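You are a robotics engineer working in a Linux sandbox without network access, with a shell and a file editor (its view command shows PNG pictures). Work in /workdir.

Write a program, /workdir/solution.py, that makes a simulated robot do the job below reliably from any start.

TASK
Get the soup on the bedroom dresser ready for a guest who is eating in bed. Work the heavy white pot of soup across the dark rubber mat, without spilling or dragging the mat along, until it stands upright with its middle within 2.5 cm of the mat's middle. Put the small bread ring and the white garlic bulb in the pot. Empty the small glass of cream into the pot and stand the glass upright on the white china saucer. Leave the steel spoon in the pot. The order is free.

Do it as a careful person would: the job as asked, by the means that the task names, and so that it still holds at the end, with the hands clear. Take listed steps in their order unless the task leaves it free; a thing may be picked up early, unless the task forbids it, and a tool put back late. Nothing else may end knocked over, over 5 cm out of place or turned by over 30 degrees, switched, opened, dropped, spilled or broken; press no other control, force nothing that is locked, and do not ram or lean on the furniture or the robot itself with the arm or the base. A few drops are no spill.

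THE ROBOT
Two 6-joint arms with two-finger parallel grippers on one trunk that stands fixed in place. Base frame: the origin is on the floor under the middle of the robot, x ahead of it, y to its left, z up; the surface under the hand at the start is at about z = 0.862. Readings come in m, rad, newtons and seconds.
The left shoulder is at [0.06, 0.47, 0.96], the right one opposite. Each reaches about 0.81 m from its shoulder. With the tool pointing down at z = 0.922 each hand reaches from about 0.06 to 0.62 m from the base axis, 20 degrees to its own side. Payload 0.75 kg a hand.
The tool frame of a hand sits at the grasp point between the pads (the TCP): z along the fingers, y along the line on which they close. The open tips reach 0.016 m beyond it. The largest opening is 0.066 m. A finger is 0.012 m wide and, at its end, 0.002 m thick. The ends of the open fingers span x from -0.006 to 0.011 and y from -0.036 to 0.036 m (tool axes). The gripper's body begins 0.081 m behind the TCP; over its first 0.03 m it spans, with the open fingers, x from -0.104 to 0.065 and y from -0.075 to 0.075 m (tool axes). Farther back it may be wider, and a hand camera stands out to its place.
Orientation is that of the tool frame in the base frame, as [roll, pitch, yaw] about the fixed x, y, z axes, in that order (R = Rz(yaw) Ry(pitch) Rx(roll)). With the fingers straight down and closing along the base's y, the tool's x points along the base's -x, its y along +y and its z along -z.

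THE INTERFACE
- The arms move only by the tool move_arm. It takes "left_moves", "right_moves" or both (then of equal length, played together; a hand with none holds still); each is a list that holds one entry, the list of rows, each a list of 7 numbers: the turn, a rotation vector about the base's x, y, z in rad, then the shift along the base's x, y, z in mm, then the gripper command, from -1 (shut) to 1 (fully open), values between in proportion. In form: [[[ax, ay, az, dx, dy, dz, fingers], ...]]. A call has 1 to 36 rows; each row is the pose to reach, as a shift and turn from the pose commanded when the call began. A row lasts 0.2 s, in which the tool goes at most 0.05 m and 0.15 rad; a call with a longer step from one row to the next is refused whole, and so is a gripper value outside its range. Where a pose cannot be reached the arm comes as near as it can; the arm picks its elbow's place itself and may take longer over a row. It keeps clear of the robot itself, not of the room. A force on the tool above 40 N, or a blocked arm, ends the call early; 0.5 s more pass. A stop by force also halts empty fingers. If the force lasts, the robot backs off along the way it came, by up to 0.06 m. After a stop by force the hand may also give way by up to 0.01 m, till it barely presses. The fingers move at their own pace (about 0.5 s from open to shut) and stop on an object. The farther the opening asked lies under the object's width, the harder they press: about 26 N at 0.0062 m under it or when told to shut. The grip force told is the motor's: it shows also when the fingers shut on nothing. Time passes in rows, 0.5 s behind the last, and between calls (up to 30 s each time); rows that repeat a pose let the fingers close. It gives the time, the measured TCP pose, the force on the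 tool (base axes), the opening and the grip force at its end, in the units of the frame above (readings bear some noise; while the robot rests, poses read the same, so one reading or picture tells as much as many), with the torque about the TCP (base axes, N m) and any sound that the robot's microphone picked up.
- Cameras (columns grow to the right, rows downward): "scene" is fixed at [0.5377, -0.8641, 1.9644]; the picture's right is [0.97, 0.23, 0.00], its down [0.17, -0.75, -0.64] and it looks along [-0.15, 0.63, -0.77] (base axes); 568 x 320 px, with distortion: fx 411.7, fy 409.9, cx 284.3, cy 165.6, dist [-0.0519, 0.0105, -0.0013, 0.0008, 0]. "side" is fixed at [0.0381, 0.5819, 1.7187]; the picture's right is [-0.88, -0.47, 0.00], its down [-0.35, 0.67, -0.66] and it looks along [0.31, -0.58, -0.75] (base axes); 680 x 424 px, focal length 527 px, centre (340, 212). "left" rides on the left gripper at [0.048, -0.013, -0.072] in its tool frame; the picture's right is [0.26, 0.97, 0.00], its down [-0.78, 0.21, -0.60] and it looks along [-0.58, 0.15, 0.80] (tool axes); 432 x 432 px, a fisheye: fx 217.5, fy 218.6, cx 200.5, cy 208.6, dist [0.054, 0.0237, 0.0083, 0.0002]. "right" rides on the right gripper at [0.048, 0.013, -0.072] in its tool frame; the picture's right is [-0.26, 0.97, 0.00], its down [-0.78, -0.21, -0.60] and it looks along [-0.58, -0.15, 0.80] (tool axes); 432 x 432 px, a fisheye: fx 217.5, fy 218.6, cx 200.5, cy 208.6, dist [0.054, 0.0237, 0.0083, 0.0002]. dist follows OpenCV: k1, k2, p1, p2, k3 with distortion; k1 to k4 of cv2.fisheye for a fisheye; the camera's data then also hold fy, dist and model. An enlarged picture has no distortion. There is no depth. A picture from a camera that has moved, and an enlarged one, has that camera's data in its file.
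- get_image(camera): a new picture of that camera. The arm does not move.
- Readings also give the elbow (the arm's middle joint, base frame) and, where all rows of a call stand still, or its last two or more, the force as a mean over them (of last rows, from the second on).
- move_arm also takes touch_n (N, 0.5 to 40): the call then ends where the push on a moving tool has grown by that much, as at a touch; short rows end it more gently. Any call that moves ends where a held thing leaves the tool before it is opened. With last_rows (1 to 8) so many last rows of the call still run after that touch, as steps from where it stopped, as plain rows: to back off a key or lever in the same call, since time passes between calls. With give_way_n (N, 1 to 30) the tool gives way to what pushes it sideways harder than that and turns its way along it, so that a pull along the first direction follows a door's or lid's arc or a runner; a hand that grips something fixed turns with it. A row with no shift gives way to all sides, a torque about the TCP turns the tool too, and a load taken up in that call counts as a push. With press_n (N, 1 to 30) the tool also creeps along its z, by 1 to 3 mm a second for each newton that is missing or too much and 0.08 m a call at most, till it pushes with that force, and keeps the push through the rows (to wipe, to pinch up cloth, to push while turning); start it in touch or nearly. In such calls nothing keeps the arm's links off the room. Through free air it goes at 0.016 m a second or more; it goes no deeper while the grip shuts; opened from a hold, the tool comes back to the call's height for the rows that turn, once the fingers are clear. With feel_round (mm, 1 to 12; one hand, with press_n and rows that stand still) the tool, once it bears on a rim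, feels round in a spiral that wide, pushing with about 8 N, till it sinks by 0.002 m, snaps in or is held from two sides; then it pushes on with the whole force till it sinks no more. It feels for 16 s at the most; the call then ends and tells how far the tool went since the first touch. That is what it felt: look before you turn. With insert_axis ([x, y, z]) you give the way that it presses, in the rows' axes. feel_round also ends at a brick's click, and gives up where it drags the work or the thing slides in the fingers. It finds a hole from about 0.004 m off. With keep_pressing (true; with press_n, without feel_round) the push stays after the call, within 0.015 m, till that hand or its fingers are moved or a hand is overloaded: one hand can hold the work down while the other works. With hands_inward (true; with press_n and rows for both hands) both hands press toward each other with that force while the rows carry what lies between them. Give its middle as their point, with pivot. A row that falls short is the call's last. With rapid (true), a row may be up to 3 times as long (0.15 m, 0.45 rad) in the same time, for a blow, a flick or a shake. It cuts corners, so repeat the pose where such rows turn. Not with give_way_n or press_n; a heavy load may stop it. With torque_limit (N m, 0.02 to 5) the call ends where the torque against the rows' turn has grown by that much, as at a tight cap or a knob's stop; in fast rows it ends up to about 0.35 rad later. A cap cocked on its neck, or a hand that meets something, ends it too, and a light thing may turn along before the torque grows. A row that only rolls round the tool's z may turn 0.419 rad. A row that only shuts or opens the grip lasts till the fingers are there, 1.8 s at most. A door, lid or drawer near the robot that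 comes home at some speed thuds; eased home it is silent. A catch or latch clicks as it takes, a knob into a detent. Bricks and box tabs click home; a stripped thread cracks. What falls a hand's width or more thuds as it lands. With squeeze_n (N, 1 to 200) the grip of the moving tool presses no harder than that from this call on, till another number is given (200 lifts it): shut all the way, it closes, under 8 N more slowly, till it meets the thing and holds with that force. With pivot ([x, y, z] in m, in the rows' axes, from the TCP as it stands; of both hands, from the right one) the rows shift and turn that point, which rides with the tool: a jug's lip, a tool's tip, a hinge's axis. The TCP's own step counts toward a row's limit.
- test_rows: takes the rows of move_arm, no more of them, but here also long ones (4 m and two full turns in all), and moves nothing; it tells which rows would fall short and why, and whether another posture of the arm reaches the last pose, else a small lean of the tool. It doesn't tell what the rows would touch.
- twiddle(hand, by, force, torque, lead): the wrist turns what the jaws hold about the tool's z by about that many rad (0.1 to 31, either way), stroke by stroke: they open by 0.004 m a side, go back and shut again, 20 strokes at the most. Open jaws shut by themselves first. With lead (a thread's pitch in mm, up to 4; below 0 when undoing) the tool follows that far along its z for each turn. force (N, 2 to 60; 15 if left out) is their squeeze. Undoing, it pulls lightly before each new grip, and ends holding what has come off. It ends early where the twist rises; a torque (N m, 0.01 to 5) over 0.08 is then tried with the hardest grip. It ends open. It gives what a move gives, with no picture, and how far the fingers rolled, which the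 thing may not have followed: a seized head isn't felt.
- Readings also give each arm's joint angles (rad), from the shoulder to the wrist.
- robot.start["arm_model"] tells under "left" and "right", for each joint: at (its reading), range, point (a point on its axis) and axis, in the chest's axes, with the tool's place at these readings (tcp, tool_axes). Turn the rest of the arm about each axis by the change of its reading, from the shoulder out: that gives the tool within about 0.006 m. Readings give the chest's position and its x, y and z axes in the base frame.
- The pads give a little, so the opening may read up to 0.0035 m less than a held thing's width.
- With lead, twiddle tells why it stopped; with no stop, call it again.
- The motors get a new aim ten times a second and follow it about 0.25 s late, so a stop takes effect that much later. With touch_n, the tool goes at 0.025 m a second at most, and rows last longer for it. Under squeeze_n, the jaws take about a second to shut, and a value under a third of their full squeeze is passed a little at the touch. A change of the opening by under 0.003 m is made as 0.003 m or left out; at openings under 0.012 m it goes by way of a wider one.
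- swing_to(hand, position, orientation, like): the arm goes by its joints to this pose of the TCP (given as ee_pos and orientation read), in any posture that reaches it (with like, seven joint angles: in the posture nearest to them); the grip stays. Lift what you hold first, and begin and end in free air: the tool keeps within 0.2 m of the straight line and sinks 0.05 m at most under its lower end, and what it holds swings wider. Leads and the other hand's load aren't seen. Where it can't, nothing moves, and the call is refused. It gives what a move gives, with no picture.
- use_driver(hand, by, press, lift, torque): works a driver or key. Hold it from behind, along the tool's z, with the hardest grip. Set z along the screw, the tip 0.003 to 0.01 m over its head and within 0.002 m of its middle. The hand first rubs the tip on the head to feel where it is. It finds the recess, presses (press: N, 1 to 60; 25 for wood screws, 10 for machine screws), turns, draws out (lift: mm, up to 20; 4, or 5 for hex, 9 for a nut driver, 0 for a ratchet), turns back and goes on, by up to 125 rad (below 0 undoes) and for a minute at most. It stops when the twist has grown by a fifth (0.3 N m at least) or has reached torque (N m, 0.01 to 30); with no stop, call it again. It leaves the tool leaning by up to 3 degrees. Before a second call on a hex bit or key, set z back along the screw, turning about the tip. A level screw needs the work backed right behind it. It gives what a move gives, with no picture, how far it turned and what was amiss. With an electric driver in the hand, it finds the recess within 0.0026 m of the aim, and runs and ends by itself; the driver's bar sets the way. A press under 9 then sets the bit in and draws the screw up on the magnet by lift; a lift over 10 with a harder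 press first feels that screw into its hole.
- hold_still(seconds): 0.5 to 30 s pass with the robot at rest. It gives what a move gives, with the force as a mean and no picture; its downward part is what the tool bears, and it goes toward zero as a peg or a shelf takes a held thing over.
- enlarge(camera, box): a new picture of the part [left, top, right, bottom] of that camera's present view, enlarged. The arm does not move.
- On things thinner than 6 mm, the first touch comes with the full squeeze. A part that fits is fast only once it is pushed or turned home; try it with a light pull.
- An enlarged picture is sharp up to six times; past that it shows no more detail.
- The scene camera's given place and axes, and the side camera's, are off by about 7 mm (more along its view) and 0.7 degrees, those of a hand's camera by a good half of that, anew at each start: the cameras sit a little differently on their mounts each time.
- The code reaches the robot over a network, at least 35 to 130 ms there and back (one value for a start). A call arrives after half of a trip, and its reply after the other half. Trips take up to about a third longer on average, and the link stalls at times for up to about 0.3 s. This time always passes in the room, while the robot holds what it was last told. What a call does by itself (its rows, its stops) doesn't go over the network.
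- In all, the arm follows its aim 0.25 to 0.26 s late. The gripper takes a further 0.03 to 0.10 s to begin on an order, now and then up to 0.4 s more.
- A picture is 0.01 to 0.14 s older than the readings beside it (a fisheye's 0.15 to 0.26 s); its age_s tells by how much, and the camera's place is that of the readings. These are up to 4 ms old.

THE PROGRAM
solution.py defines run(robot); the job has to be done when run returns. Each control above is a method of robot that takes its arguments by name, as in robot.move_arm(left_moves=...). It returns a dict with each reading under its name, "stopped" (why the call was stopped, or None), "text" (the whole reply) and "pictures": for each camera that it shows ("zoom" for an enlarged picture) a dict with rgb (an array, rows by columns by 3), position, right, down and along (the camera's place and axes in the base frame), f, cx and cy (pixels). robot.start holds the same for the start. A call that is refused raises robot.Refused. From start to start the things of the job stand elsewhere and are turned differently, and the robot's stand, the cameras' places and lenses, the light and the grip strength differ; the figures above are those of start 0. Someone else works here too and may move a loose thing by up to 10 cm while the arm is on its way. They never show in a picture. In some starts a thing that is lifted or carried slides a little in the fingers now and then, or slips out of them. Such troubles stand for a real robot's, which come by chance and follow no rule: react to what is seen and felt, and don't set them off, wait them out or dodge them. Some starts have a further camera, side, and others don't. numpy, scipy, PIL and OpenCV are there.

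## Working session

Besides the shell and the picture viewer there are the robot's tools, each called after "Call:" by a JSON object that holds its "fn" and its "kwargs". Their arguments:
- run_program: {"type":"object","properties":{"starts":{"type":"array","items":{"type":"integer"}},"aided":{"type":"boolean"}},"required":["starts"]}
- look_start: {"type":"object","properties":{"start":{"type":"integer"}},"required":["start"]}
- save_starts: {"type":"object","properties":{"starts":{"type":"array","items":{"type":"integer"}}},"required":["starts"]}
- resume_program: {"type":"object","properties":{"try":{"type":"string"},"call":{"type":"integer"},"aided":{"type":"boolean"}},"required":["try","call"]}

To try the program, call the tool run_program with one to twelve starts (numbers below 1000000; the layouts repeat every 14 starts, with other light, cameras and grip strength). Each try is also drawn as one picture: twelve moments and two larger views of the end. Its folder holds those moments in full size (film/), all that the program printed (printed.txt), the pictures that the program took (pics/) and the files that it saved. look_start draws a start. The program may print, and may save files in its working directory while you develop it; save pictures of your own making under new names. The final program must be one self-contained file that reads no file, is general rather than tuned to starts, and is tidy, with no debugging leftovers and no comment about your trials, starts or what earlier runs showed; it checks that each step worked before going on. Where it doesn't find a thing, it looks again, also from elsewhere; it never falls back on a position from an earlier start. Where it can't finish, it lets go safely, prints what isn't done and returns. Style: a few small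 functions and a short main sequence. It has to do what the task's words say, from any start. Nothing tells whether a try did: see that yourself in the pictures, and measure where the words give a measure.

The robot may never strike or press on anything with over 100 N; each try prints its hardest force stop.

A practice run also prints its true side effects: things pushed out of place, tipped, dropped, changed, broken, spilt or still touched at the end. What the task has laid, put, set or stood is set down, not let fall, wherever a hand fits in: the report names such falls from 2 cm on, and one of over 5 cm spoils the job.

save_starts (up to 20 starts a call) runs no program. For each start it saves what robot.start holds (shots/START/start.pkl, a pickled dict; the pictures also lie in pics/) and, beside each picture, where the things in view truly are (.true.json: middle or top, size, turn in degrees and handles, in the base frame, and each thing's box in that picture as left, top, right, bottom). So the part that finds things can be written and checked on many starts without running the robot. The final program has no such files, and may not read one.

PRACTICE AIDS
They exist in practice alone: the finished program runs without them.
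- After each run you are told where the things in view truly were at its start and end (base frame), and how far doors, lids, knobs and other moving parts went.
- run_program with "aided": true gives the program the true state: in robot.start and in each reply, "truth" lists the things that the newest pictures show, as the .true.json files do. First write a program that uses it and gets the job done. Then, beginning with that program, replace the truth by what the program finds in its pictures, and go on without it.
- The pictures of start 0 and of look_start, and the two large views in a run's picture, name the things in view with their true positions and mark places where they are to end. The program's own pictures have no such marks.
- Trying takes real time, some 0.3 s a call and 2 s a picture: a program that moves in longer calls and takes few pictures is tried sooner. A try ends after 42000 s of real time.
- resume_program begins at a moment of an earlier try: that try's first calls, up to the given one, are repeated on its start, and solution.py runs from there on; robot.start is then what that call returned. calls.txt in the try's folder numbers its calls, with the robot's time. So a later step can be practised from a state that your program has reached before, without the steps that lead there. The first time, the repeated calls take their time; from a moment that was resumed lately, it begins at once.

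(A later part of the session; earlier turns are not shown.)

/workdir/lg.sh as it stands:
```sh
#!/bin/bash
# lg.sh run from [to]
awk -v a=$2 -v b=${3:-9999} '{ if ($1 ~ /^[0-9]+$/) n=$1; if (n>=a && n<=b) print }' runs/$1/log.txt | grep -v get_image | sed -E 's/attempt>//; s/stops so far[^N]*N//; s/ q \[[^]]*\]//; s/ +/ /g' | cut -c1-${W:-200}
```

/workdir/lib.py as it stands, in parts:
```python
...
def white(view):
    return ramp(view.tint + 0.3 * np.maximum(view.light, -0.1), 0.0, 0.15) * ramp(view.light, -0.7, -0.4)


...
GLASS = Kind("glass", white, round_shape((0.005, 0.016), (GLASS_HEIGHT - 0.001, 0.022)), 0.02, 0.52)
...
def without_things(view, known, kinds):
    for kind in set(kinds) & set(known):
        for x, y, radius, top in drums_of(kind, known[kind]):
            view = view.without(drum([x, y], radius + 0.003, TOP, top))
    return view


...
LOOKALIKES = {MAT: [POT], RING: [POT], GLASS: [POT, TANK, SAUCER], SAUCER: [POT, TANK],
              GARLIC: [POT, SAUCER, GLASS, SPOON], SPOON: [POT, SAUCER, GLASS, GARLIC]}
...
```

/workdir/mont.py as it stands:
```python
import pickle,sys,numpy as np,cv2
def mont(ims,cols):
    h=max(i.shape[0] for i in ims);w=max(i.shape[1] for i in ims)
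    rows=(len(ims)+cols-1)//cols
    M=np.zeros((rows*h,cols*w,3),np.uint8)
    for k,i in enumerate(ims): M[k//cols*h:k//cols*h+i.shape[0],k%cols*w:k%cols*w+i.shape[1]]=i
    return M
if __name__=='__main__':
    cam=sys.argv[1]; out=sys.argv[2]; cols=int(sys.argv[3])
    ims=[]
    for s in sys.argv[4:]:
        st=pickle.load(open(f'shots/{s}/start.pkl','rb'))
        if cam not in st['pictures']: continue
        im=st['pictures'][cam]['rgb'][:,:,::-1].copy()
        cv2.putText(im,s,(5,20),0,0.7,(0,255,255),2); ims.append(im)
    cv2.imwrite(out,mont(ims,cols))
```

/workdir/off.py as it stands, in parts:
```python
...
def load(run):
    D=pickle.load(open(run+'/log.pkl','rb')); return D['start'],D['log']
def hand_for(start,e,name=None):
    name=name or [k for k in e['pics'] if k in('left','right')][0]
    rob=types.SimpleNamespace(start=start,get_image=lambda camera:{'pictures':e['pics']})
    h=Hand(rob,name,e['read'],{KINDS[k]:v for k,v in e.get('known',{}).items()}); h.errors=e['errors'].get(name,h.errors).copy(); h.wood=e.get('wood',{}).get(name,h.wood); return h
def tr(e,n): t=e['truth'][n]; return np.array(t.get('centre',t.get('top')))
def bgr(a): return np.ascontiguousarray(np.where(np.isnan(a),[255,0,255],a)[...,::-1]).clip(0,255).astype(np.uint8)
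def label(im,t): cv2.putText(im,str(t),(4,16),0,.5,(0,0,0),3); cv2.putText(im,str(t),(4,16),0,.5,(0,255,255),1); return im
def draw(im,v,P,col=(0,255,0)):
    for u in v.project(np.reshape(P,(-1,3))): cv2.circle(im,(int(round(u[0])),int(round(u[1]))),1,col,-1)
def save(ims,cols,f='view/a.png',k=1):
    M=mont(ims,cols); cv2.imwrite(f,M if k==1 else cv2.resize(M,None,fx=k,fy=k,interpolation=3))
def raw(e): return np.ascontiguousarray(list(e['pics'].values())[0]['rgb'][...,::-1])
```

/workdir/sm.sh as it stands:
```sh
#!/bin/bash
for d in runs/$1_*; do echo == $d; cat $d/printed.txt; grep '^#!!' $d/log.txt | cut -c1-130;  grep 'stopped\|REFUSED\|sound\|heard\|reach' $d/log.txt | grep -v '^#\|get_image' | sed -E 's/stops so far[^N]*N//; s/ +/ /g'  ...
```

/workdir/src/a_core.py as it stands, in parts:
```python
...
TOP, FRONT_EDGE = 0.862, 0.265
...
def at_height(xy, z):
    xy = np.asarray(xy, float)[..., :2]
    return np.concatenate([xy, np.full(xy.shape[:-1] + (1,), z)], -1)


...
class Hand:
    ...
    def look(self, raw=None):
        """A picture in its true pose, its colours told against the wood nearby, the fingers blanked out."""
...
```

Call:
{"fn": "run_program", "kwargs": {"starts": [28,29,30,31,32,33,34,35], "aided": true}}

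```text
start 28: the program ran to its end; ended at 445 s after 293 calls; force stops 0; side effects: none; picture: runs/014_start28/film.png
truly, at the start (base frame, m): small enamel pot middle [0.42, 0.03, 0.908], turned 0.0 degrees; bar mat middle [0.42, -0.05, 0.864], turned -90.0 degrees; hard bread ring middle [0.375, -0.279, 0.867], turned -116.0 degrees; small pot top [0.42, 0.03, 0.87], turned 0.0 degrees; garlic middle [0.427, -0.381, 0.882], turned 21.0 degrees; small glass middle [0.337, 0.261, 0.89], turned 117.0 degrees; saucer top [0.51, 0.2, 0.866], turned -90.0 degrees; soup spoon middle [0.591, -0.068, 0.866], turned -90.0 degrees; humidifier dial middle [0.375, 0.42, 0.906], turned to 0.0 degrees (shut 0.0, open 90.0); air humidifier middle [0.494, 0.4, 1.009], turned -90.0 degrees; lid middle [0.6, 0.55, 1.055], turned -90.0 degrees; bottle of soft water middle [0.6, 0.55, 0.961], turned -90.0 degrees; home preserves book middle [0.628, 0.472, 1.496], turned -90.0 degrees; short stories book middle [0.616, 0.407, 1.502], turned -90.0 degrees; city walks book middle [0.623, 0.436, 1.501], turned -90.0 degrees; radio volume knob middle [0.599, -0.299, 1.445], turned to 0.0 degrees (shut 0.0, open 270.0)
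truly, at the end (base frame, m): small enamel pot middle [0.416, -0.047, 0.908], turned 0.0 degrees; bar mat middle [0.42, -0.051, 0.864], turned -90.0 degrees; hard bread ring middle [0.406, -0.085, 0.891], turned -86.0 degrees; small pot top [0.416, -0.047, 0.87], turned 0.0 degrees; garlic middle [0.424, -0.02, 0.89], turned 94.0 degrees; small glass middle [0.512, 0.199, 0.894], turned 144.0 degrees; saucer top [0.51, 0.2, 0.866], turned -90.0 degrees; soup spoon middle [0.402, -0.055, 0.917], turned -73.0 degrees; humidifier dial middle [0.375, 0.42, 0.906], turned to 0.0 degrees (shut 0.0, open 90.0); air humidifier middle [0.494, 0.4, 1.009], turned -90.0 degrees; battery charger middle [0.525, -0.3, 0.877], turned -90.0 degrees; lid middle [0.6, 0.55, 1.055], turned -90.0 degrees; radio tuning knob middle [0.599, -0.339, 1.445], turned to 0.0 degrees (shut 0.0, open 270.0); radio volume knob middle [0.599, -0.299, 1.445], turned to 0.0 degrees (shut 0.0, open 270.0); saucer middle [0.51, 0.2, 0.872], turned -90.0 degrees
truly, parts that move: humidifier dial turns from 0 (shut) to 90 (open) degrees: 0 at the start, 0 to 0 on the way, 0 at the end; radio volume knob turns from 0 (shut) to 270 (open) degrees: 0 at the start, 0 to 0 on the way, 0 at the end; battery charger left spring contact slides from 0 (shut) to 4 (open) mm: -0 at the start, -0 to -0 on the way, -0 at the end; battery charger middle spring contact slides from 0 (shut) to 4 (open) mm: -0 at the start, -0 to -0 on the way, -0 at the end; battery charger right spring contact slides from 0 (shut) to 4 (open) mm: -0 at the start, -0 to -0 on the way, -0 at the end; radio tuning knob turns from 0 (shut) to 270 (open) degrees: 0 at the start, 0 to 0 on the way, 0 at the end; left dresser top drawer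 slides from 0 (shut) to 300 (open) mm: 0 at the start, 0 to 0 on the way, 0 at the end; right dresser top drawer slides from 0 (shut) to 300 (open) mm: 0 at the start, 0 to 0 on the way, 0 at the end

start 29: the program ran to its end; ended at 698 s after 471 calls; force stops 0; side effects: none; picture: runs/014_start29/film.png
truly, at the start (base frame, m): small enamel pot middle [0.42, 0.03, 0.908], turned 0.0 degrees; bar mat middle [0.42, -0.05, 0.864], turned -90.0 degrees; hard bread ring middle [0.294, -0.285, 0.867], turned -76.0 degrees; small pot top [0.42, 0.03, 0.87], turned 0.0 degrees; garlic middle [0.39, -0.379, 0.882], turned 88.0 degrees; small glass middle [0.375, 0.161, 0.89], turned 97.0 degrees; saucer top [0.497, 0.2, 0.866], turned 9.0 degrees; soup spoon middle [0.591, -0.067, 0.866], turned -90.0 degrees; humidifier dial middle [0.375, 0.42, 0.906], turned to 0.0 degrees (shut 0.0, open 90.0); air humidifier middle [0.494, 0.4, 1.009], turned -90.0 degrees; lid middle [0.6, 0.55, 1.055], turned -90.0 degrees; desk fan vanes middle [0.531, -0.71, 1.082], turned to 0.0 degrees (shut 0.0, open 180.0); phone charging pad middle [0.528, -0.5, 0.867], turned -90.0 degrees; bottle of soft water middle [0.6, 0.55, 0.961], turned -90.0 degrees; desk fan speed dial middle [0.515, -0.71, 0.909], turned to 0.0 degrees (shut 0.0, open 120.0); battery charger middle [0.525, -0.3, 0.877], turned -90.0 degrees
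truly, at the end (base frame, m): small enamel pot middle [0.417, -0.049, 0.908], turned 0.0 degrees; bar mat middle [0.42, -0.051, 0.864], turned -90.0 degrees; hard bread ring middle [0.422, -0.095, 0.888], turned -4.0 degrees; small pot top [0.417, -0.049, 0.87], turned 0.0 degrees; garlic middle [0.423, -0.023, 0.89], turned 164.0 degrees; small glass middle [0.375, 0.161, 0.89], turned 97.0 degrees; saucer top [0.497, 0.2, 0.866], turned 9.0 degrees; soup spoon middle [0.404, -0.059, 0.917], turned -76.0 degrees; air humidifier middle [0.494, 0.4, 1.009], turned -90.0 degrees; battery charger middle [0.525, -0.3, 0.877], turned -90.0 degrees; lid middle [0.6, 0.55, 1.055], turned -90.0 degrees; saucer middle [0.497, 0.2, 0.872], turned 9.0 degrees; radio volume knob middle [0.599, -0.299, 1.445], turned to 0.0 degrees (shut 0.0, open 270.0); phone charging pad middle [0.528, -0.5, 0.867], turned -90.0 degrees
truly, parts that move: humidifier dial turns from 0 (shut) to 90 (open) degrees: 0 at the start, 0 to 0 on the way, 0 at the end; desk fan vanes turns from 0 (shut) to 180 (open) degrees: 0 at the start, 0 to 0 on the way, 0 at the end; desk fan speed dial turns from 0 (shut) to 120 (open) degrees: 0 at the start, 0 to 0 on the way, 0 at the end; radio volume knob turns from 0 (shut) to 270 (open) degrees: 0 at the start, 0 to 0 on the way, 0 at the end; battery charger left spring contact slides from 0 (shut) to 4 (open) mm: -0 at the start, -0 to -0 on the way, -0 at the end; battery charger middle spring contact slides from 0 (shut) to 4 (open) mm: -0 at the start, -0 to -0 on the way, -0 at the end; battery charger right spring contact slides from 0 (shut) to 4 (open) mm: -0 at the start, -0 to -0 on the way, -0 at the end; left dresser top drawer slides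 from 0 (shut) to 300 (open) mm: 0 at the start, 0 to 0 on the way, 0 at the end
pour_cream: the glass is not found
pour_cream: the glass is not found
pour_cream: the glass is not found
pour_cream: the glass is not found
Not done: pour cream
stand_glass: the glass is not found
stand_glass: the glass is not found
stand_glass: the glass is not found
stand_glass: the glass is not found
Not done: stand glass

start 30: the program ran to its end; ended at 398 s after 288 calls; force stops 0; side effects: none; picture: runs/014_start30/film.png
truly, at the start (base frame, m): small enamel pot middle [0.42, -0.02, 0.908], turned 0.0 degrees; bar mat middle [0.42, -0.1, 0.864], turned -90.0 degrees; hard bread ring middle [0.294, -0.448, 0.867], turned -118.0 degrees; small pot top [0.42, -0.02, 0.87], turned 0.0 degrees; garlic middle [0.419, -0.305, 0.882], turned 83.0 degrees; small glass middle [0.323, 0.166, 0.89], turned 141.0 degrees; saucer top [0.468, 0.145, 0.866], turned 82.0 degrees; soup spoon middle [0.591, -0.117, 0.866], turned -90.0 degrees; humidifier dial middle [0.375, 0.37, 0.906], turned to 0.0 degrees (shut 0.0, open 90.0); lid middle [0.6, 0.5, 1.055], turned -90.0 degrees; air humidifier middle [0.494, 0.35, 1.009], turned -90.0 degrees; bottle of soft water middle [0.6, 0.5, 0.961], turned -90.0 degrees; radio volume knob middle [0.599, -0.349, 1.445], turned to 0.0 degrees (shut 0.0, open 270.0); battery charger middle [0.525, -0.35, 0.877], turned -90.0 degrees; radio tuning knob middle [0.599, -0.389, 1.445], turned to 0.0 degrees (shut 0.0, open 270.0); home preserves book middle [0.628, 0.422, 1.496], turned -90.0 degrees
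truly, at the end (base frame, m): small enamel pot middle [0.416, -0.101, 0.908], turned 0.0 degrees; bar mat middle [0.42, -0.099, 0.864], turned -90.0 degrees; hard bread ring middle [0.413, -0.139, 0.89], turned -30.0 degrees; small pot top [0.416, -0.101, 0.87], turned 0.0 degrees; garlic middle [0.422, -0.072, 0.89], turned 138.0 degrees; small glass middle [0.466, 0.153, 0.894], turned 163.0 degrees; saucer top [0.468, 0.145, 0.866], turned 82.0 degrees; soup spoon middle [0.404, -0.109, 0.916], turned -74.0 degrees; humidifier dial middle [0.375, 0.37, 0.906], turned to 0.0 degrees (shut 0.0, open 90.0); air humidifier middle [0.494, 0.35, 1.009], turned -90.0 degrees; lid middle [0.6, 0.5, 1.055], turned -90.0 degrees; battery charger middle [0.525, -0.35, 0.877], turned -90.0 degrees; radio volume knob middle [0.599, -0.349, 1.445], turned to 0.0 degrees (shut 0.0, open 270.0); radio tuning knob middle [0.599, -0.389, 1.445], turned to 0.0 degrees (shut 0.0, open 270.0); saucer middle [0.468, 0.145, 0.872], turned 82.0 degrees
truly, parts that move: humidifier dial turns from 0 (shut) to 90 (open) degrees: 0 at the start, 0 to 0 on the way, 0 at the end; radio volume knob turns from 0 (shut) to 270 (open) degrees: 0 at the start, 0 to 0 on the way, 0 at the end; radio tuning knob turns from 0 (shut) to 270 (open) degrees: 0 at the start, 0 to 0 on the way, 0 at the end; battery charger left spring contact slides from 0 (shut) to 4 (open) mm: -0 at the start, -0 to -0 on the way, -0 at the end; battery charger middle spring contact slides from 0 (shut) to 4 (open) mm: -0 at the start, -0 to -0 on the way, -0 at the end; battery charger right spring contact slides from 0 (shut) to 4 (open) mm: -0 at the start, -0 to -0 on the way, -0 at the end; left dresser top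 drawer slides from 0 (shut) to 300 (open) mm: 0 at the start, 0 to 0 on the way, 0 at the end; right dresser top drawer slides from 0 (shut) to 300 (open) mm: 0 at the start, 0 to 0 on the way, 0 at the end

start 31: the program ran to its end; ended at 421 s after 291 calls; force stops 0; side effects: none; picture: runs/014_start31/film.png
truly, at the start (base frame, m): small enamel pot middle [0.42, 0.03, 0.908], turned 0.0 degrees; bar mat middle [0.42, -0.05, 0.864], turned -90.0 degrees; hard bread ring middle [0.316, -0.332, 0.867], turned -124.0 degrees; small pot top [0.42, 0.03, 0.87], turned 0.0 degrees; garlic middle [0.42, -0.29, 0.882], turned 112.0 degrees; small glass middle [0.314, 0.153, 0.89], turned 12.0 degrees; saucer top [0.508, 0.194, 0.866], turned 95.0 degrees; soup spoon middle [0.591, -0.068, 0.866], turned -90.0 degrees; humidifier dial middle [0.375, 0.42, 0.906], turned to 0.0 degrees (shut 0.0, open 90.0); air humidifier middle [0.494, 0.4, 1.009], turned -90.0 degrees; lid middle [0.6, 0.55, 1.055], turned -90.0 degrees; bottle of soft water middle [0.6, 0.55, 0.961], turned -90.0 degrees; radio volume knob middle [0.599, -0.299, 1.445], turned to 0.0 degrees (shut 0.0, open 270.0)
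truly, at the end (base frame, m): small enamel pot middle [0.417, -0.05, 0.908], turned 1.0 degrees; bar mat middle [0.42, -0.051, 0.864], turned -90.0 degrees; hard bread ring middle [0.408, -0.079, 0.89], turned -111.0 degrees; small pot top [0.417, -0.05, 0.87], turned 1.0 degrees; garlic middle [0.424, -0.021, 0.89], turned 166.0 degrees; small glass middle [0.508, 0.201, 0.894], turned 53.0 degrees; saucer top [0.508, 0.194, 0.866], turned 95.0 degrees; soup spoon middle [0.402, -0.059, 0.918], turned -77.0 degrees; humidifier dial middle [0.375, 0.42, 0.906], turned to 0.0 degrees (shut 0.0, open 90.0); air humidifier middle [0.494, 0.4, 1.009], turned -90.0 degrees; battery charger middle [0.525, -0.3, 0.877], turned -90.0 degrees; lid middle [0.6, 0.55, 1.055], turned -90.0 degrees; radio tuning knob middle [0.599, -0.339, 1.445], turned to 0.0 degrees (shut 0.0, open 270.0); battery charger right spring contact middle [0.566, -0.319, 0.888], slid to -0.0 (shut 0.0, open 0.004); radio volume knob middle [0.599, -0.299, 1.445], turned to 0.0 degrees (shut 0.0, open 270.0); battery charger middle spring contact middle [0.566, -0.3, 0.888], slid to -0.0 (shut 0.0, open 0.004)
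truly, parts that move: humidifier dial turns from 0 (shut) to 90 (open) degrees: 0 at the start, 0 to 0 on the way, 0 at the end; radio volume knob turns from 0 (shut) to 270 (open) degrees: 0 at the start, 0 to 0 on the way, 0 at the end; battery charger left spring contact slides from 0 (shut) to 4 (open) mm: -0 at the start, -0 to -0 on the way, -0 at the end; battery charger middle spring contact slides from 0 (shut) to 4 (open) mm: -0 at the start, -0 to -0 on the way, -0 at the end; battery charger right spring contact slides from 0 (shut) to 4 (open) mm: -0 at the start, -0 to -0 on the way, -0 at the end; radio tuning knob turns from 0 (shut) to 270 (open) degrees: 0 at the start, 0 to 0 on the way, 0 at the end; left dresser top drawer slides from 0 (shut) to 300 (open) mm: 0 at the start, 0 to 0 on the way, 0 at the end; right dresser top drawer slides from 0 (shut) to 300 (open) mm: 0 at the start, 0 to 0 on the way, 0 at the end

start 32: the program ran to its end; ended at 399 s after 284 calls; force stops 0; side effects: none; picture: runs/014_start32/film.png
truly, at the start (base frame, m): small enamel pot middle [0.42, 0.03, 0.908], turned 0.0 degrees; bar mat middle [0.42, -0.05, 0.864], turned -90.0 degrees; hard bread ring middle [0.367, -0.314, 0.867], turned 31.0 degrees; small pot top [0.42, 0.03, 0.87], turned 0.0 degrees; garlic middle [0.437, -0.278, 0.882], turned -90.0 degrees; small glass middle [0.379, 0.204, 0.89], turned -139.0 degrees; saucer top [0.638, 0.18, 0.866], turned -92.0 degrees; soup spoon middle [0.591, -0.067, 0.866], turned -90.0 degrees; humidifier dial middle [0.375, 0.42, 0.906], turned to 0.0 degrees (shut 0.0, open 90.0); air humidifier middle [0.494, 0.4, 1.009], turned -90.0 degrees; lid middle [0.6, 0.55,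 1.055], turned -90.0 degrees; desk fan vanes middle [0.531, -0.71, 1.082], turned to 0.0 degrees (shut 0.0, open 180.0); phone charging pad middle [0.528, -0.5, 0.867], turned -90.0 degrees; bottle of soft water middle [0.6, 0.55, 0.961], turned -90.0 degrees; battery charger middle [0.525, -0.3, 0.877], turned -90.0 degrees; battery charger right spring contact middle [0.566, -0.319, 0.888], slid to -0.0 (shut 0.0, open 0.004)
truly, at the end (base frame, m): small enamel pot middle [0.416, -0.046, 0.908], turned 0.0 degrees; bar mat middle [0.42, -0.049, 0.864], turned -90.0 degrees; hard bread ring middle [0.416, -0.075, 0.891], turned 53.0 degrees; small pot top [0.416, -0.046, 0.87], turned 0.0 degrees; garlic middle [0.427, -0.015, 0.89], turned -12.0 degrees; small glass middle [0.64, 0.176, 0.894], turned -118.0 degrees; saucer top [0.638, 0.18, 0.866], turned -92.0 degrees; soup spoon middle [0.404, -0.054, 0.916], turned -74.0 degrees; humidifier dial middle [0.375, 0.42, 0.906], turned to 0.0 degrees (shut 0.0, open 90.0); air humidifier middle [0.494, 0.4, 1.009], turned -90.0 degrees; battery charger middle [0.525, -0.3, 0.877], turned -90.0 degrees; lid middle [0.6, 0.55, 1.055], turned -90.0 degrees; battery charger right spring contact middle [0.566, -0.319, 0.888], slid to -0.0 (shut 0.0, open 0.004); battery charger middle spring contact middle [0.566, -0.3, 0.888], slid to -0.0 (shut 0.0, open 0.004); radio tuning knob middle [0.599, -0.339, 1.445], turned to 0.0 degrees (shut 0.0, open 270.0); radio volume knob middle [0.599, -0.299, 1.445], turned to 0.0 degrees (shut 0.0, open 270.0)
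truly, parts that move: humidifier dial turns from 0 (shut) to 90 (open) degrees: 0 at the start, 0 to 0 on the way, 0 at the end; desk fan vanes turns from 0 (shut) to 180 (open) degrees: 0 at the start, 0 to 0 on the way, 0 at the end; battery charger right spring contact slides from 0 (shut) to 4 (open) mm: -0 at the start, -0 to -0 on the way, -0 at the end; battery charger middle spring contact slides from 0 (shut) to 4 (open) mm: -0 at the start, -0 to -0 on the way, -0 at the end; battery charger left spring contact slides from 0 (shut) to 4 (open) mm: -0 at the start, -0 to -0 on the way, -0 at the end; left dresser top drawer slides from 0 (shut) to 300 (open) mm: 0 at the start, 0 to 0 on the way, 0 at the end; radio volume knob turns from 0 (shut) to 270 (open) degrees: 0 at the start, 0 to 0 on the way, 0 at the end; right dresser top drawer slides from 0 (shut) to 300 (open) mm: 0 at the start, 0 to 0 on the way, 0 at the end

start 33: the program ran to its end; ended at 493 s after 340 calls; force stops 0; side effects: none; picture: runs/014_start33/film.png
truly, at the start (base frame, m): small enamel pot middle [0.42, -0.02, 0.908], turned 0.0 degrees; bar mat middle [0.42, -0.1, 0.864], turned -90.0 degrees; hard bread ring middle [0.435, -0.364, 0.867], turned -1.0 degrees; small pot top [0.42, -0.02, 0.87], turned 0.0 degrees; garlic middle [0.361, -0.414, 0.882], turned -105.0 degrees; small glass middle [0.309, 0.149, 0.89], turned -27.0 degrees; saucer top [0.51, 0.15, 0.866], turned -90.0 degrees; soup spoon middle [0.591, -0.118, 0.866], turned -90.0 degrees; humidifier dial middle [0.375, 0.37, 0.906], turned to 0.0 degrees (shut 0.0, open 90.0); lid middle [0.6, 0.5, 1.055], turned -90.0 degrees; air humidifier middle [0.494, 0.35, 1.009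], turned -90.0 degrees; bottle of soft water middle [0.6, 0.5, 0.961], turned -90.0 degrees; radio volume knob middle [0.599, -0.349, 1.445], turned to 0.0 degrees (shut 0.0, open 270.0); battery charger middle [0.525, -0.35, 0.877], turned -90.0 degrees; battery charger left spring contact middle [0.566, -0.331, 0.888], slid to -0.0 (shut 0.0, open 0.004); radio tuning knob middle [0.598, -0.389, 1.445], turned to 0.0 degrees (shut 0.0, open 270.0)
truly, at the end (base frame, m): small enamel pot middle [0.413, -0.096, 0.908], turned 1.0 degrees; bar mat middle [0.42, -0.101, 0.864], turned -90.0 degrees; hard bread ring middle [0.416, -0.13, 0.89], turned 93.0 degrees; small pot top [0.413, -0.096, 0.87], turned 1.0 degrees; garlic middle [0.425, -0.072, 0.89], turned -40.0 degrees; small glass middle [0.51, 0.156, 0.894], turned 19.0 degrees; saucer top [0.51, 0.15, 0.866], turned -90.0 degrees; soup spoon middle [0.398, -0.106, 0.917], turned -78.0 degrees; humidifier dial middle [0.375, 0.37, 0.906], turned to 0.0 degrees (shut 0.0, open 90.0); air humidifier middle [0.494, 0.35, 1.009], turned -90.0 degrees; lid middle [0.6, 0.5, 1.055], turned -90.0 degrees; battery charger middle [0.525, -0.35, 0.877], turned -90.0 degrees; battery charger middle spring contact middle [0.566, -0.35, 0.888], slid to -0.0 (shut 0.0, open 0.004); battery charger right spring contact middle [0.566, -0.369, 0.888], slid to -0.0 (shut 0.0, open 0.004); battery charger left spring contact middle [0.566, -0.331, 0.888], slid to -0.0 (shut 0.0, open 0.004); radio volume knob middle [0.599, -0.349, 1.445], turned to 0.0 degrees (shut 0.0, open 270.0)
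truly, parts that move: humidifier dial turns from 0 (shut) to 90 (open) degrees: 0 at the start, 0 to 0 on the way, 0 at the end; radio volume knob turns from 0 (shut) to 270 (open) degrees: 0 at the start, 0 to 0 on the way, 0 at the end; battery charger left spring contact slides from 0 (shut) to 4 (open) mm: -0 at the start, -0 to -0 on the way, -0 at the end; radio tuning knob turns from 0 (shut) to 270 (open) degrees: 0 at the start, 0 to 0 on the way, 0 at the end; battery charger middle spring contact slides from 0 (shut) to 4 (open) mm: -0 at the start, -0 to -0 on the way, -0 at the end; battery charger right spring contact slides from 0 (shut) to 4 (open) mm: -0 at the start, -0 to -0 on the way, -0 at the end; left dresser top drawer slides from 0 (shut) to 300 (open) mm: 0 at the start, 0 to 0 on the way, 0 at the end; right dresser top drawer slides from 0 (shut) to 300 (open) mm: 0 at the start, 0 to 0 on the way, 0 at the end
add_ring: the right hand was stopped in row 8 (right hand): the held thing left the tool; the commanded pose is now the measured one
add_ring: the bread ring is no longer in its place
add_spoon: the right hand was stopped in row 5 (right hand): the held thing left the tool; the commanded pose is now the measured one

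start 34: the program ran to its end; ended at 433 s after 302 calls; force stops 0; side effects: none; picture: runs/014_start34/film.png
truly, at the start (base frame, m): small enamel pot middle [0.42, 0.03, 0.908], turned 0.0 degrees; bar mat middle [0.42, -0.05, 0.864], turned -90.0 degrees; hard bread ring middle [0.299, -0.326, 0.867], turned 118.0 degrees; small pot top [0.42, 0.03, 0.87], turned 0.0 degrees; garlic middle [0.41, -0.39, 0.882], turned -126.0 degrees; small glass middle [0.306, 0.276, 0.89], turned 130.0 degrees; saucer top [0.566, 0.187, 0.866], turned 179.0 degrees; soup spoon middle [0.591, -0.067, 0.866], turned -90.0 degrees; humidifier dial middle [0.375, 0.42, 0.906], turned to 0.0 degrees (shut 0.0, open 90.0); air humidifier middle [0.494, 0.4, 1.009], turned -90.0 degrees; lid middle [0.6, 0.55, 1.055], turned -90.0 degrees; desk fan vanes middle [0.531, -0.71, 1.082], turned to 0.0 degrees (shut 0.0, open 180.0); phone charging pad middle [0.528, -0.5, 0.867], turned -90.0 degrees; bottle of soft water middle [0.6, 0.55, 0.961], turned -90.0 degrees; battery charger middle [0.525, -0.3, 0.877], turned -90.0 degrees; desk fan speed dial middle [0.515, -0.71, 0.909], turned to 0.0 degrees (shut 0.0, open 120.0)
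truly, at the end (base frame, m): small enamel pot middle [0.42, -0.047, 0.908], turned -1.0 degrees; bar mat middle [0.42, -0.05, 0.864], turned -90.0 degrees; hard bread ring middle [0.425, -0.079, 0.891], turned -176.0 degrees; small pot top [0.42, -0.047, 0.87], turned -1.0 degrees; garlic middle [0.428, -0.021, 0.89], turned -60.0 degrees; small glass middle [0.566, 0.184, 0.894], turned 136.0 degrees; saucer top [0.566, 0.187, 0.866], turned 179.0 degrees; soup spoon middle [0.408, -0.053, 0.916], turned -72.0 degrees; humidifier dial middle [0.375, 0.42, 0.906], turned to 0.0 degrees (shut 0.0, open 90.0); air humidifier middle [0.494, 0.4, 1.009], turned -90.0 degrees; battery charger middle [0.525, -0.3, 0.877], turned -90.0 degrees; radio tuning knob middle [0.599, -0.339, 1.445], turned to 0.0 degrees (shut 0.0, open 270.0); battery charger right spring contact middle [0.566, -0.319, 0.888], slid to -0.0 (shut 0.0, open 0.004); battery charger middle spring contact middle [0.566, -0.3, 0.888], slid to -0.0 (shut 0.0, open 0.004); battery charger left spring contact middle [0.566, -0.281, 0.888], slid to -0.0 (shut 0.0, open 0.004)
truly, parts that move: humidifier dial turns from 0 (shut) to 90 (open) degrees: 0 at the start, 0 to 0 on the way, 0 at the end; desk fan vanes turns from 0 (shut) to 180 (open) degrees: 0 at the start, 0 to 0 on the way, 0 at the end; desk fan speed dial turns from 0 (shut) to 120 (open) degrees: 0 at the start, 0 to 0 on the way, 0 at the end; battery charger right spring contact slides from 0 (shut) to 4 (open) mm: -0 at the start, -0 to -0 on the way, -0 at the end; radio volume knob turns from 0 (shut) to 270 (open) degrees: 0 at the start, 0 to 0 on the way, 0 at the end; battery charger left spring contact slides from 0 (shut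) to 4 (open) mm: -0 at the start, -0 to -0 on the way, -0 at the end; battery charger middle spring contact slides from 0 (shut) to 4 (open) mm: -0 at the start, -0 to -0 on the way, -0 at the end; radio tuning knob turns from 0 (shut) to 270 (open) degrees: 0 at the start, 0 to 0 on the way, 0 at the end

start 35: the program ran to its end; ended at 421 s after 297 calls; force stops 0; side effects: none; picture: runs/014_start35/film.png
truly, at the start (base frame, m): small enamel pot middle [0.42, -0.02, 0.908], turned 0.0 degrees; bar mat middle [0.42, -0.1, 0.864], turned -90.0 degrees; hard bread ring middle [0.311, -0.324, 0.867], turned 123.0 degrees; small pot top [0.42, -0.02, 0.87], turned 0.0 degrees; garlic middle [0.426, -0.359, 0.882], turned 5.0 degrees; small glass middle [0.323, 0.168, 0.89], turned 120.0 degrees; saucer top [0.51, 0.15, 0.866], turned -90.0 degrees; soup spoon middle [0.591, -0.118, 0.866], turned -90.0 degrees; humidifier dial middle [0.375, 0.37, 0.906], turned to 0.0 degrees (shut 0.0, open 90.0); lid middle [0.6, 0.5, 1.055], turned -90.0 degrees; air humidifier middle [0.494, 0.35, 1.009], turned -90.0 degrees; bottle of soft water middle [0.6, 0.5, 0.961], turned -90.0 degrees
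truly, at the end (base frame, m): small enamel pot middle [0.411, -0.099, 0.908], turned 1.0 degrees; bar mat middle [0.42, -0.101, 0.864], turned -90.0 degrees; hard bread ring middle [0.409, -0.13, 0.89], turned 6.0 degrees; small pot top [0.411, -0.099, 0.87], turned 1.0 degrees; garlic middle [0.42, -0.066, 0.89], turned 76.0 degrees; small glass middle [0.502, 0.153, 0.894], turned 153.0 degrees; saucer top [0.51, 0.15, 0.866], turned -90.0 degrees; soup spoon middle [0.398, -0.103, 0.917], turned -77.0 degrees; humidifier dial middle [0.375, 0.37, 0.906], turned to 0.0 degrees (shut 0.0, open 90.0); air humidifier middle [0.494, 0.35, 1.009], turned -90.0 degrees; lid middle [0.6, 0.5, 1.055], turned -90.0 degrees; battery charger middle [0.525, -0.35, 0.877], turned -90.0 degrees; battery charger middle spring contact middle [0.566, -0.35, 0.888], slid to -0.0 (shut 0.0, open 0.004); battery charger left spring contact middle [0.566, -0.331, 0.888], slid to -0.0 (shut 0.0, open 0.004); battery charger right spring contact middle [0.566, -0.369, 0.888], slid to -0.0 (shut 0.0, open 0.004); radio volume knob middle [0.599, -0.349, 1.445], turned to 0.0 degrees (shut 0.0, open 270.0)
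truly, parts that move: humidifier dial turns from 0 (shut) to 90 (open) degrees: 0 at the start, 0 to 0 on the way, 0 at the end; battery charger left spring contact slides from 0 (shut) to 4 (open) mm: -0 at the start, -0 to -0 on the way, -0 at the end; battery charger middle spring contact slides from 0 (shut) to 4 (open) mm: -0 at the start, -0 to -0 on the way, -0 at the end; battery charger right spring contact slides from 0 (shut) to 4 (open) mm: -0 at the start, -0 to -0 on the way, -0 at the end; radio volume knob turns from 0 (shut) to 270 (open) degrees: 0 at the start, 0 to 0 on the way, 0 at the end; left dresser top drawer slides from 0 (shut) to 300 (open) mm: 0 at the start, 0 to 0 on the way, 0 at the end; radio tuning knob turns from 0 (shut) to 270 (open) degrees: 0 at the start, 0 to 0 on the way, 0 at the end; right dresser top drawer slides from 0 (shut) to 300 (open) mm: 0 at the start, 0 to 0 on the way, 0 at the end
```

```bash
cd /workdir; ./sm.sh 014 | grep -v '^#!!\|not found' | cut -c1-330; grep -B1 '# locate glass' runs/014_start29/log.txt | grep -v '^--' | head -16 | cut -c1-130; python3 - <<'E'
from off import *
st,L=load('runs/014_start29'); ims=[]
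for e in [e for e in L if any(l[0]=='glass' for l in e.get('loc',[]))][:4]:
    h=hand_for(st,e); v=h.look(); v=without_things(v,h.known,LOOKALIKES[GLASS]); p=at_height(tr(e,'small glass'),TOP)
    im=raw(e).copy(); draw(im,v,GLASS.shape(p[None],0,v.eye,0)); ims.append(label(im,e['n'])); ims.append(bgr(np.repeat(white(v)[...,None]*255,3,-1)))
save(ims[0::2]+ims[1::2],4,k=.75)
E
```

```text
== runs/014_start28
saucer 72 78 66 87; humidifier 46; pot 67 69 57 96 95 83 84 96 92 84 88 90 83 95 84 81; garlic 96 96 96; glass 72 78 80; spoon 91 83 86; bread 87 95 98; 
== runs/014_start29
Not done: pour cream
Not done: stand glass
saucer 72; humidifier 48; pot 84 1.00 95 94 98 98 99 1.00 96 98 86 85 89; garlic 98 97 99; glass 97 -0.13 98 -0.13 34 88 -0.12 97 -0.14 -0.15 97 -0.12 -0.35 84 -0.14 96 -0.13 -0.14 96 -0.13 -0.34 87 -0.14 97 -0.14 -0.10 96 -0.19 -0.36 88 -0.11 96 -0.12 -0.15 96 -0.13 -0.34 90 -0.14 97 -0.14 -0.16 96 -0.12 34 85 -0.15 97 -0.18 -0
== runs/014_start30
saucer 72 72 62 82; humidifier 53; pot 98 74 95 91 77 90 87 89 82 86 82 81 79 79 83; garlic 1.00 99 98; glass 84 79 72; spoon 95 95 95; bread -0.20 00 89 99 1.00; 
== runs/014_start31
saucer 73 68 58 84; humidifier 49; pot 87 97 96 78 87 92 93 94 83 83 84 79 85 80 84; garlic 1.00 98 98; glass 88 85 72; spoon 89 76 83; bread 89 97 98; 
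== runs/014_start32
saucer 69 65 69 78; humidifier 50; pot 97 97 94 96 85 88 89 88 81 87 83 81 86 84 81; garlic 97 92 83; glass 90 80 83; spoon 95 83 87; bread 88 97 98; 
== runs/014_start33
add_ring: the right hand was stopped in row 8 (right hand): the held thing left the tool; the commanded pose is now the measured one
add_ring: the bread ring is no longer in its place
add_spoon: the right hand was stopped in row 5 (right hand): the held thing left the tool; the commanded pose is now the measured one
176 262.2 add_ring>lay_in_pot>look_at_pot>look_closely>travel>lift r 8 d [0.0, 0.0, 126.1] tip [ 0.443 -0.3702 1.013 ] e [6, 0, -4] F [-2.0, 0.4, -0.7] o 0.0218 0.0 q [0.26, 0.04, 1.63, 0.02, 1.35, 0.05] stopped in row 8 (right hand): the held thing 
302 434.3 add_spoon>look_at_pot>look_closely>travel>lift r 8 d [0.0, 0.0, 129.0] tip [ 0.5596 -0.2463 0.9601] e [4, 2, -57] F [8.4, 5.2, 2.8] o 0.0 25.8 q [0.52, 0.39, 1.4, -0.28, 0.97, 0.7] stopped in row 5 (right hand): the held thing left the tool
saucer 68 55 65 81; humidifier 59; pot 99 92 96 68 74 95 89 87 85 85 83 74 90 79 81; garlic 93 90 86; glass 87 74 74; spoon 91 85 84 94 83; bread 79 84 83 54 54 37 48 58 53 39; 
== runs/014_start34
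saucer 77 61 57 84; humidifier 50; pot 99 1.00 93 81 83 83 85 87 83 87 86 83 84 84 78; garlic 91 89 93; glass 83 83 80; spoon 96 81 89; bread 89 98 99; 
== runs/014_start35
saucer 71 50 63 79; humidifier 56; pot 85 80 93 93 87 89 91 91 82 90 85 85 90 81 83; garlic 98 99 98; glass 88 64 70; spoon 91 88 89; bread 88 98 99; 
36 look_round>sightings>spot>look>snap get_image {'camera': 'left'}
# locate glass 0.97 [0.38   0.1561] 0.0 err [ 5. -5.] z 0.89 yaw 97.0 tilt 0
41 pour_cream>take_glass>look_closely>spot>look>snap get_image {'camera': 'left'}
# locate glass -0.13 [0.38   0.1544] 0.0 err [ 5. -7.] z 0.89 yaw 97.0 tilt 0
44 pour_cream>take_glass>look_closely>sightings>spot>look>snap get_image {'camera': 'left'}
# locate glass 0.98 [0.3806 0.1567] 0.0 err [ 6. -4.] z 0.89 yaw 97.0 tilt 0
48 pour_cream>take_glass>look_closely>spot>look>snap get_image {'camera': 'left'}
# locate glass -0.13 [0.38   0.1539] 0.0 err [ 5. -7.] z 0.89 yaw 97.0 tilt 0
51 pour_cream>take_glass>look_closely>sightings>spot>look>snap get_image {'camera': 'left'}
# locate glass 0.34 [ 0.5883 -0.0872] 0.0 err [ 213. -248.] z 0.89 yaw 97.0 tilt 0
53 pour_cream>take_glass>look_closely>sightings>spot>look>snap get_image {'camera': 'left'}
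# locate glass 0.88 [0.3794 0.1567] 0.0 err [ 4. -4.] z 0.89 yaw 97.0 tilt 0
57 pour_cream>take_glass>look_closely>spot>look>snap get_image {'camera': 'left'}
# locate glass -0.12 [0.38  0.155] 0.0 err [ 5. -6.] z 0.89 yaw 97.0 tilt 0
60 pour_cream>take_glass>look_closely>sightings>spot>look>snap get_image {'camera': 'left'}
# locate glass 0.97 [0.3794 0.1567] 0.0 err [ 4. -4.] z 0.89 yaw 97.0 tilt 0
```

View /workdir/view/a.png

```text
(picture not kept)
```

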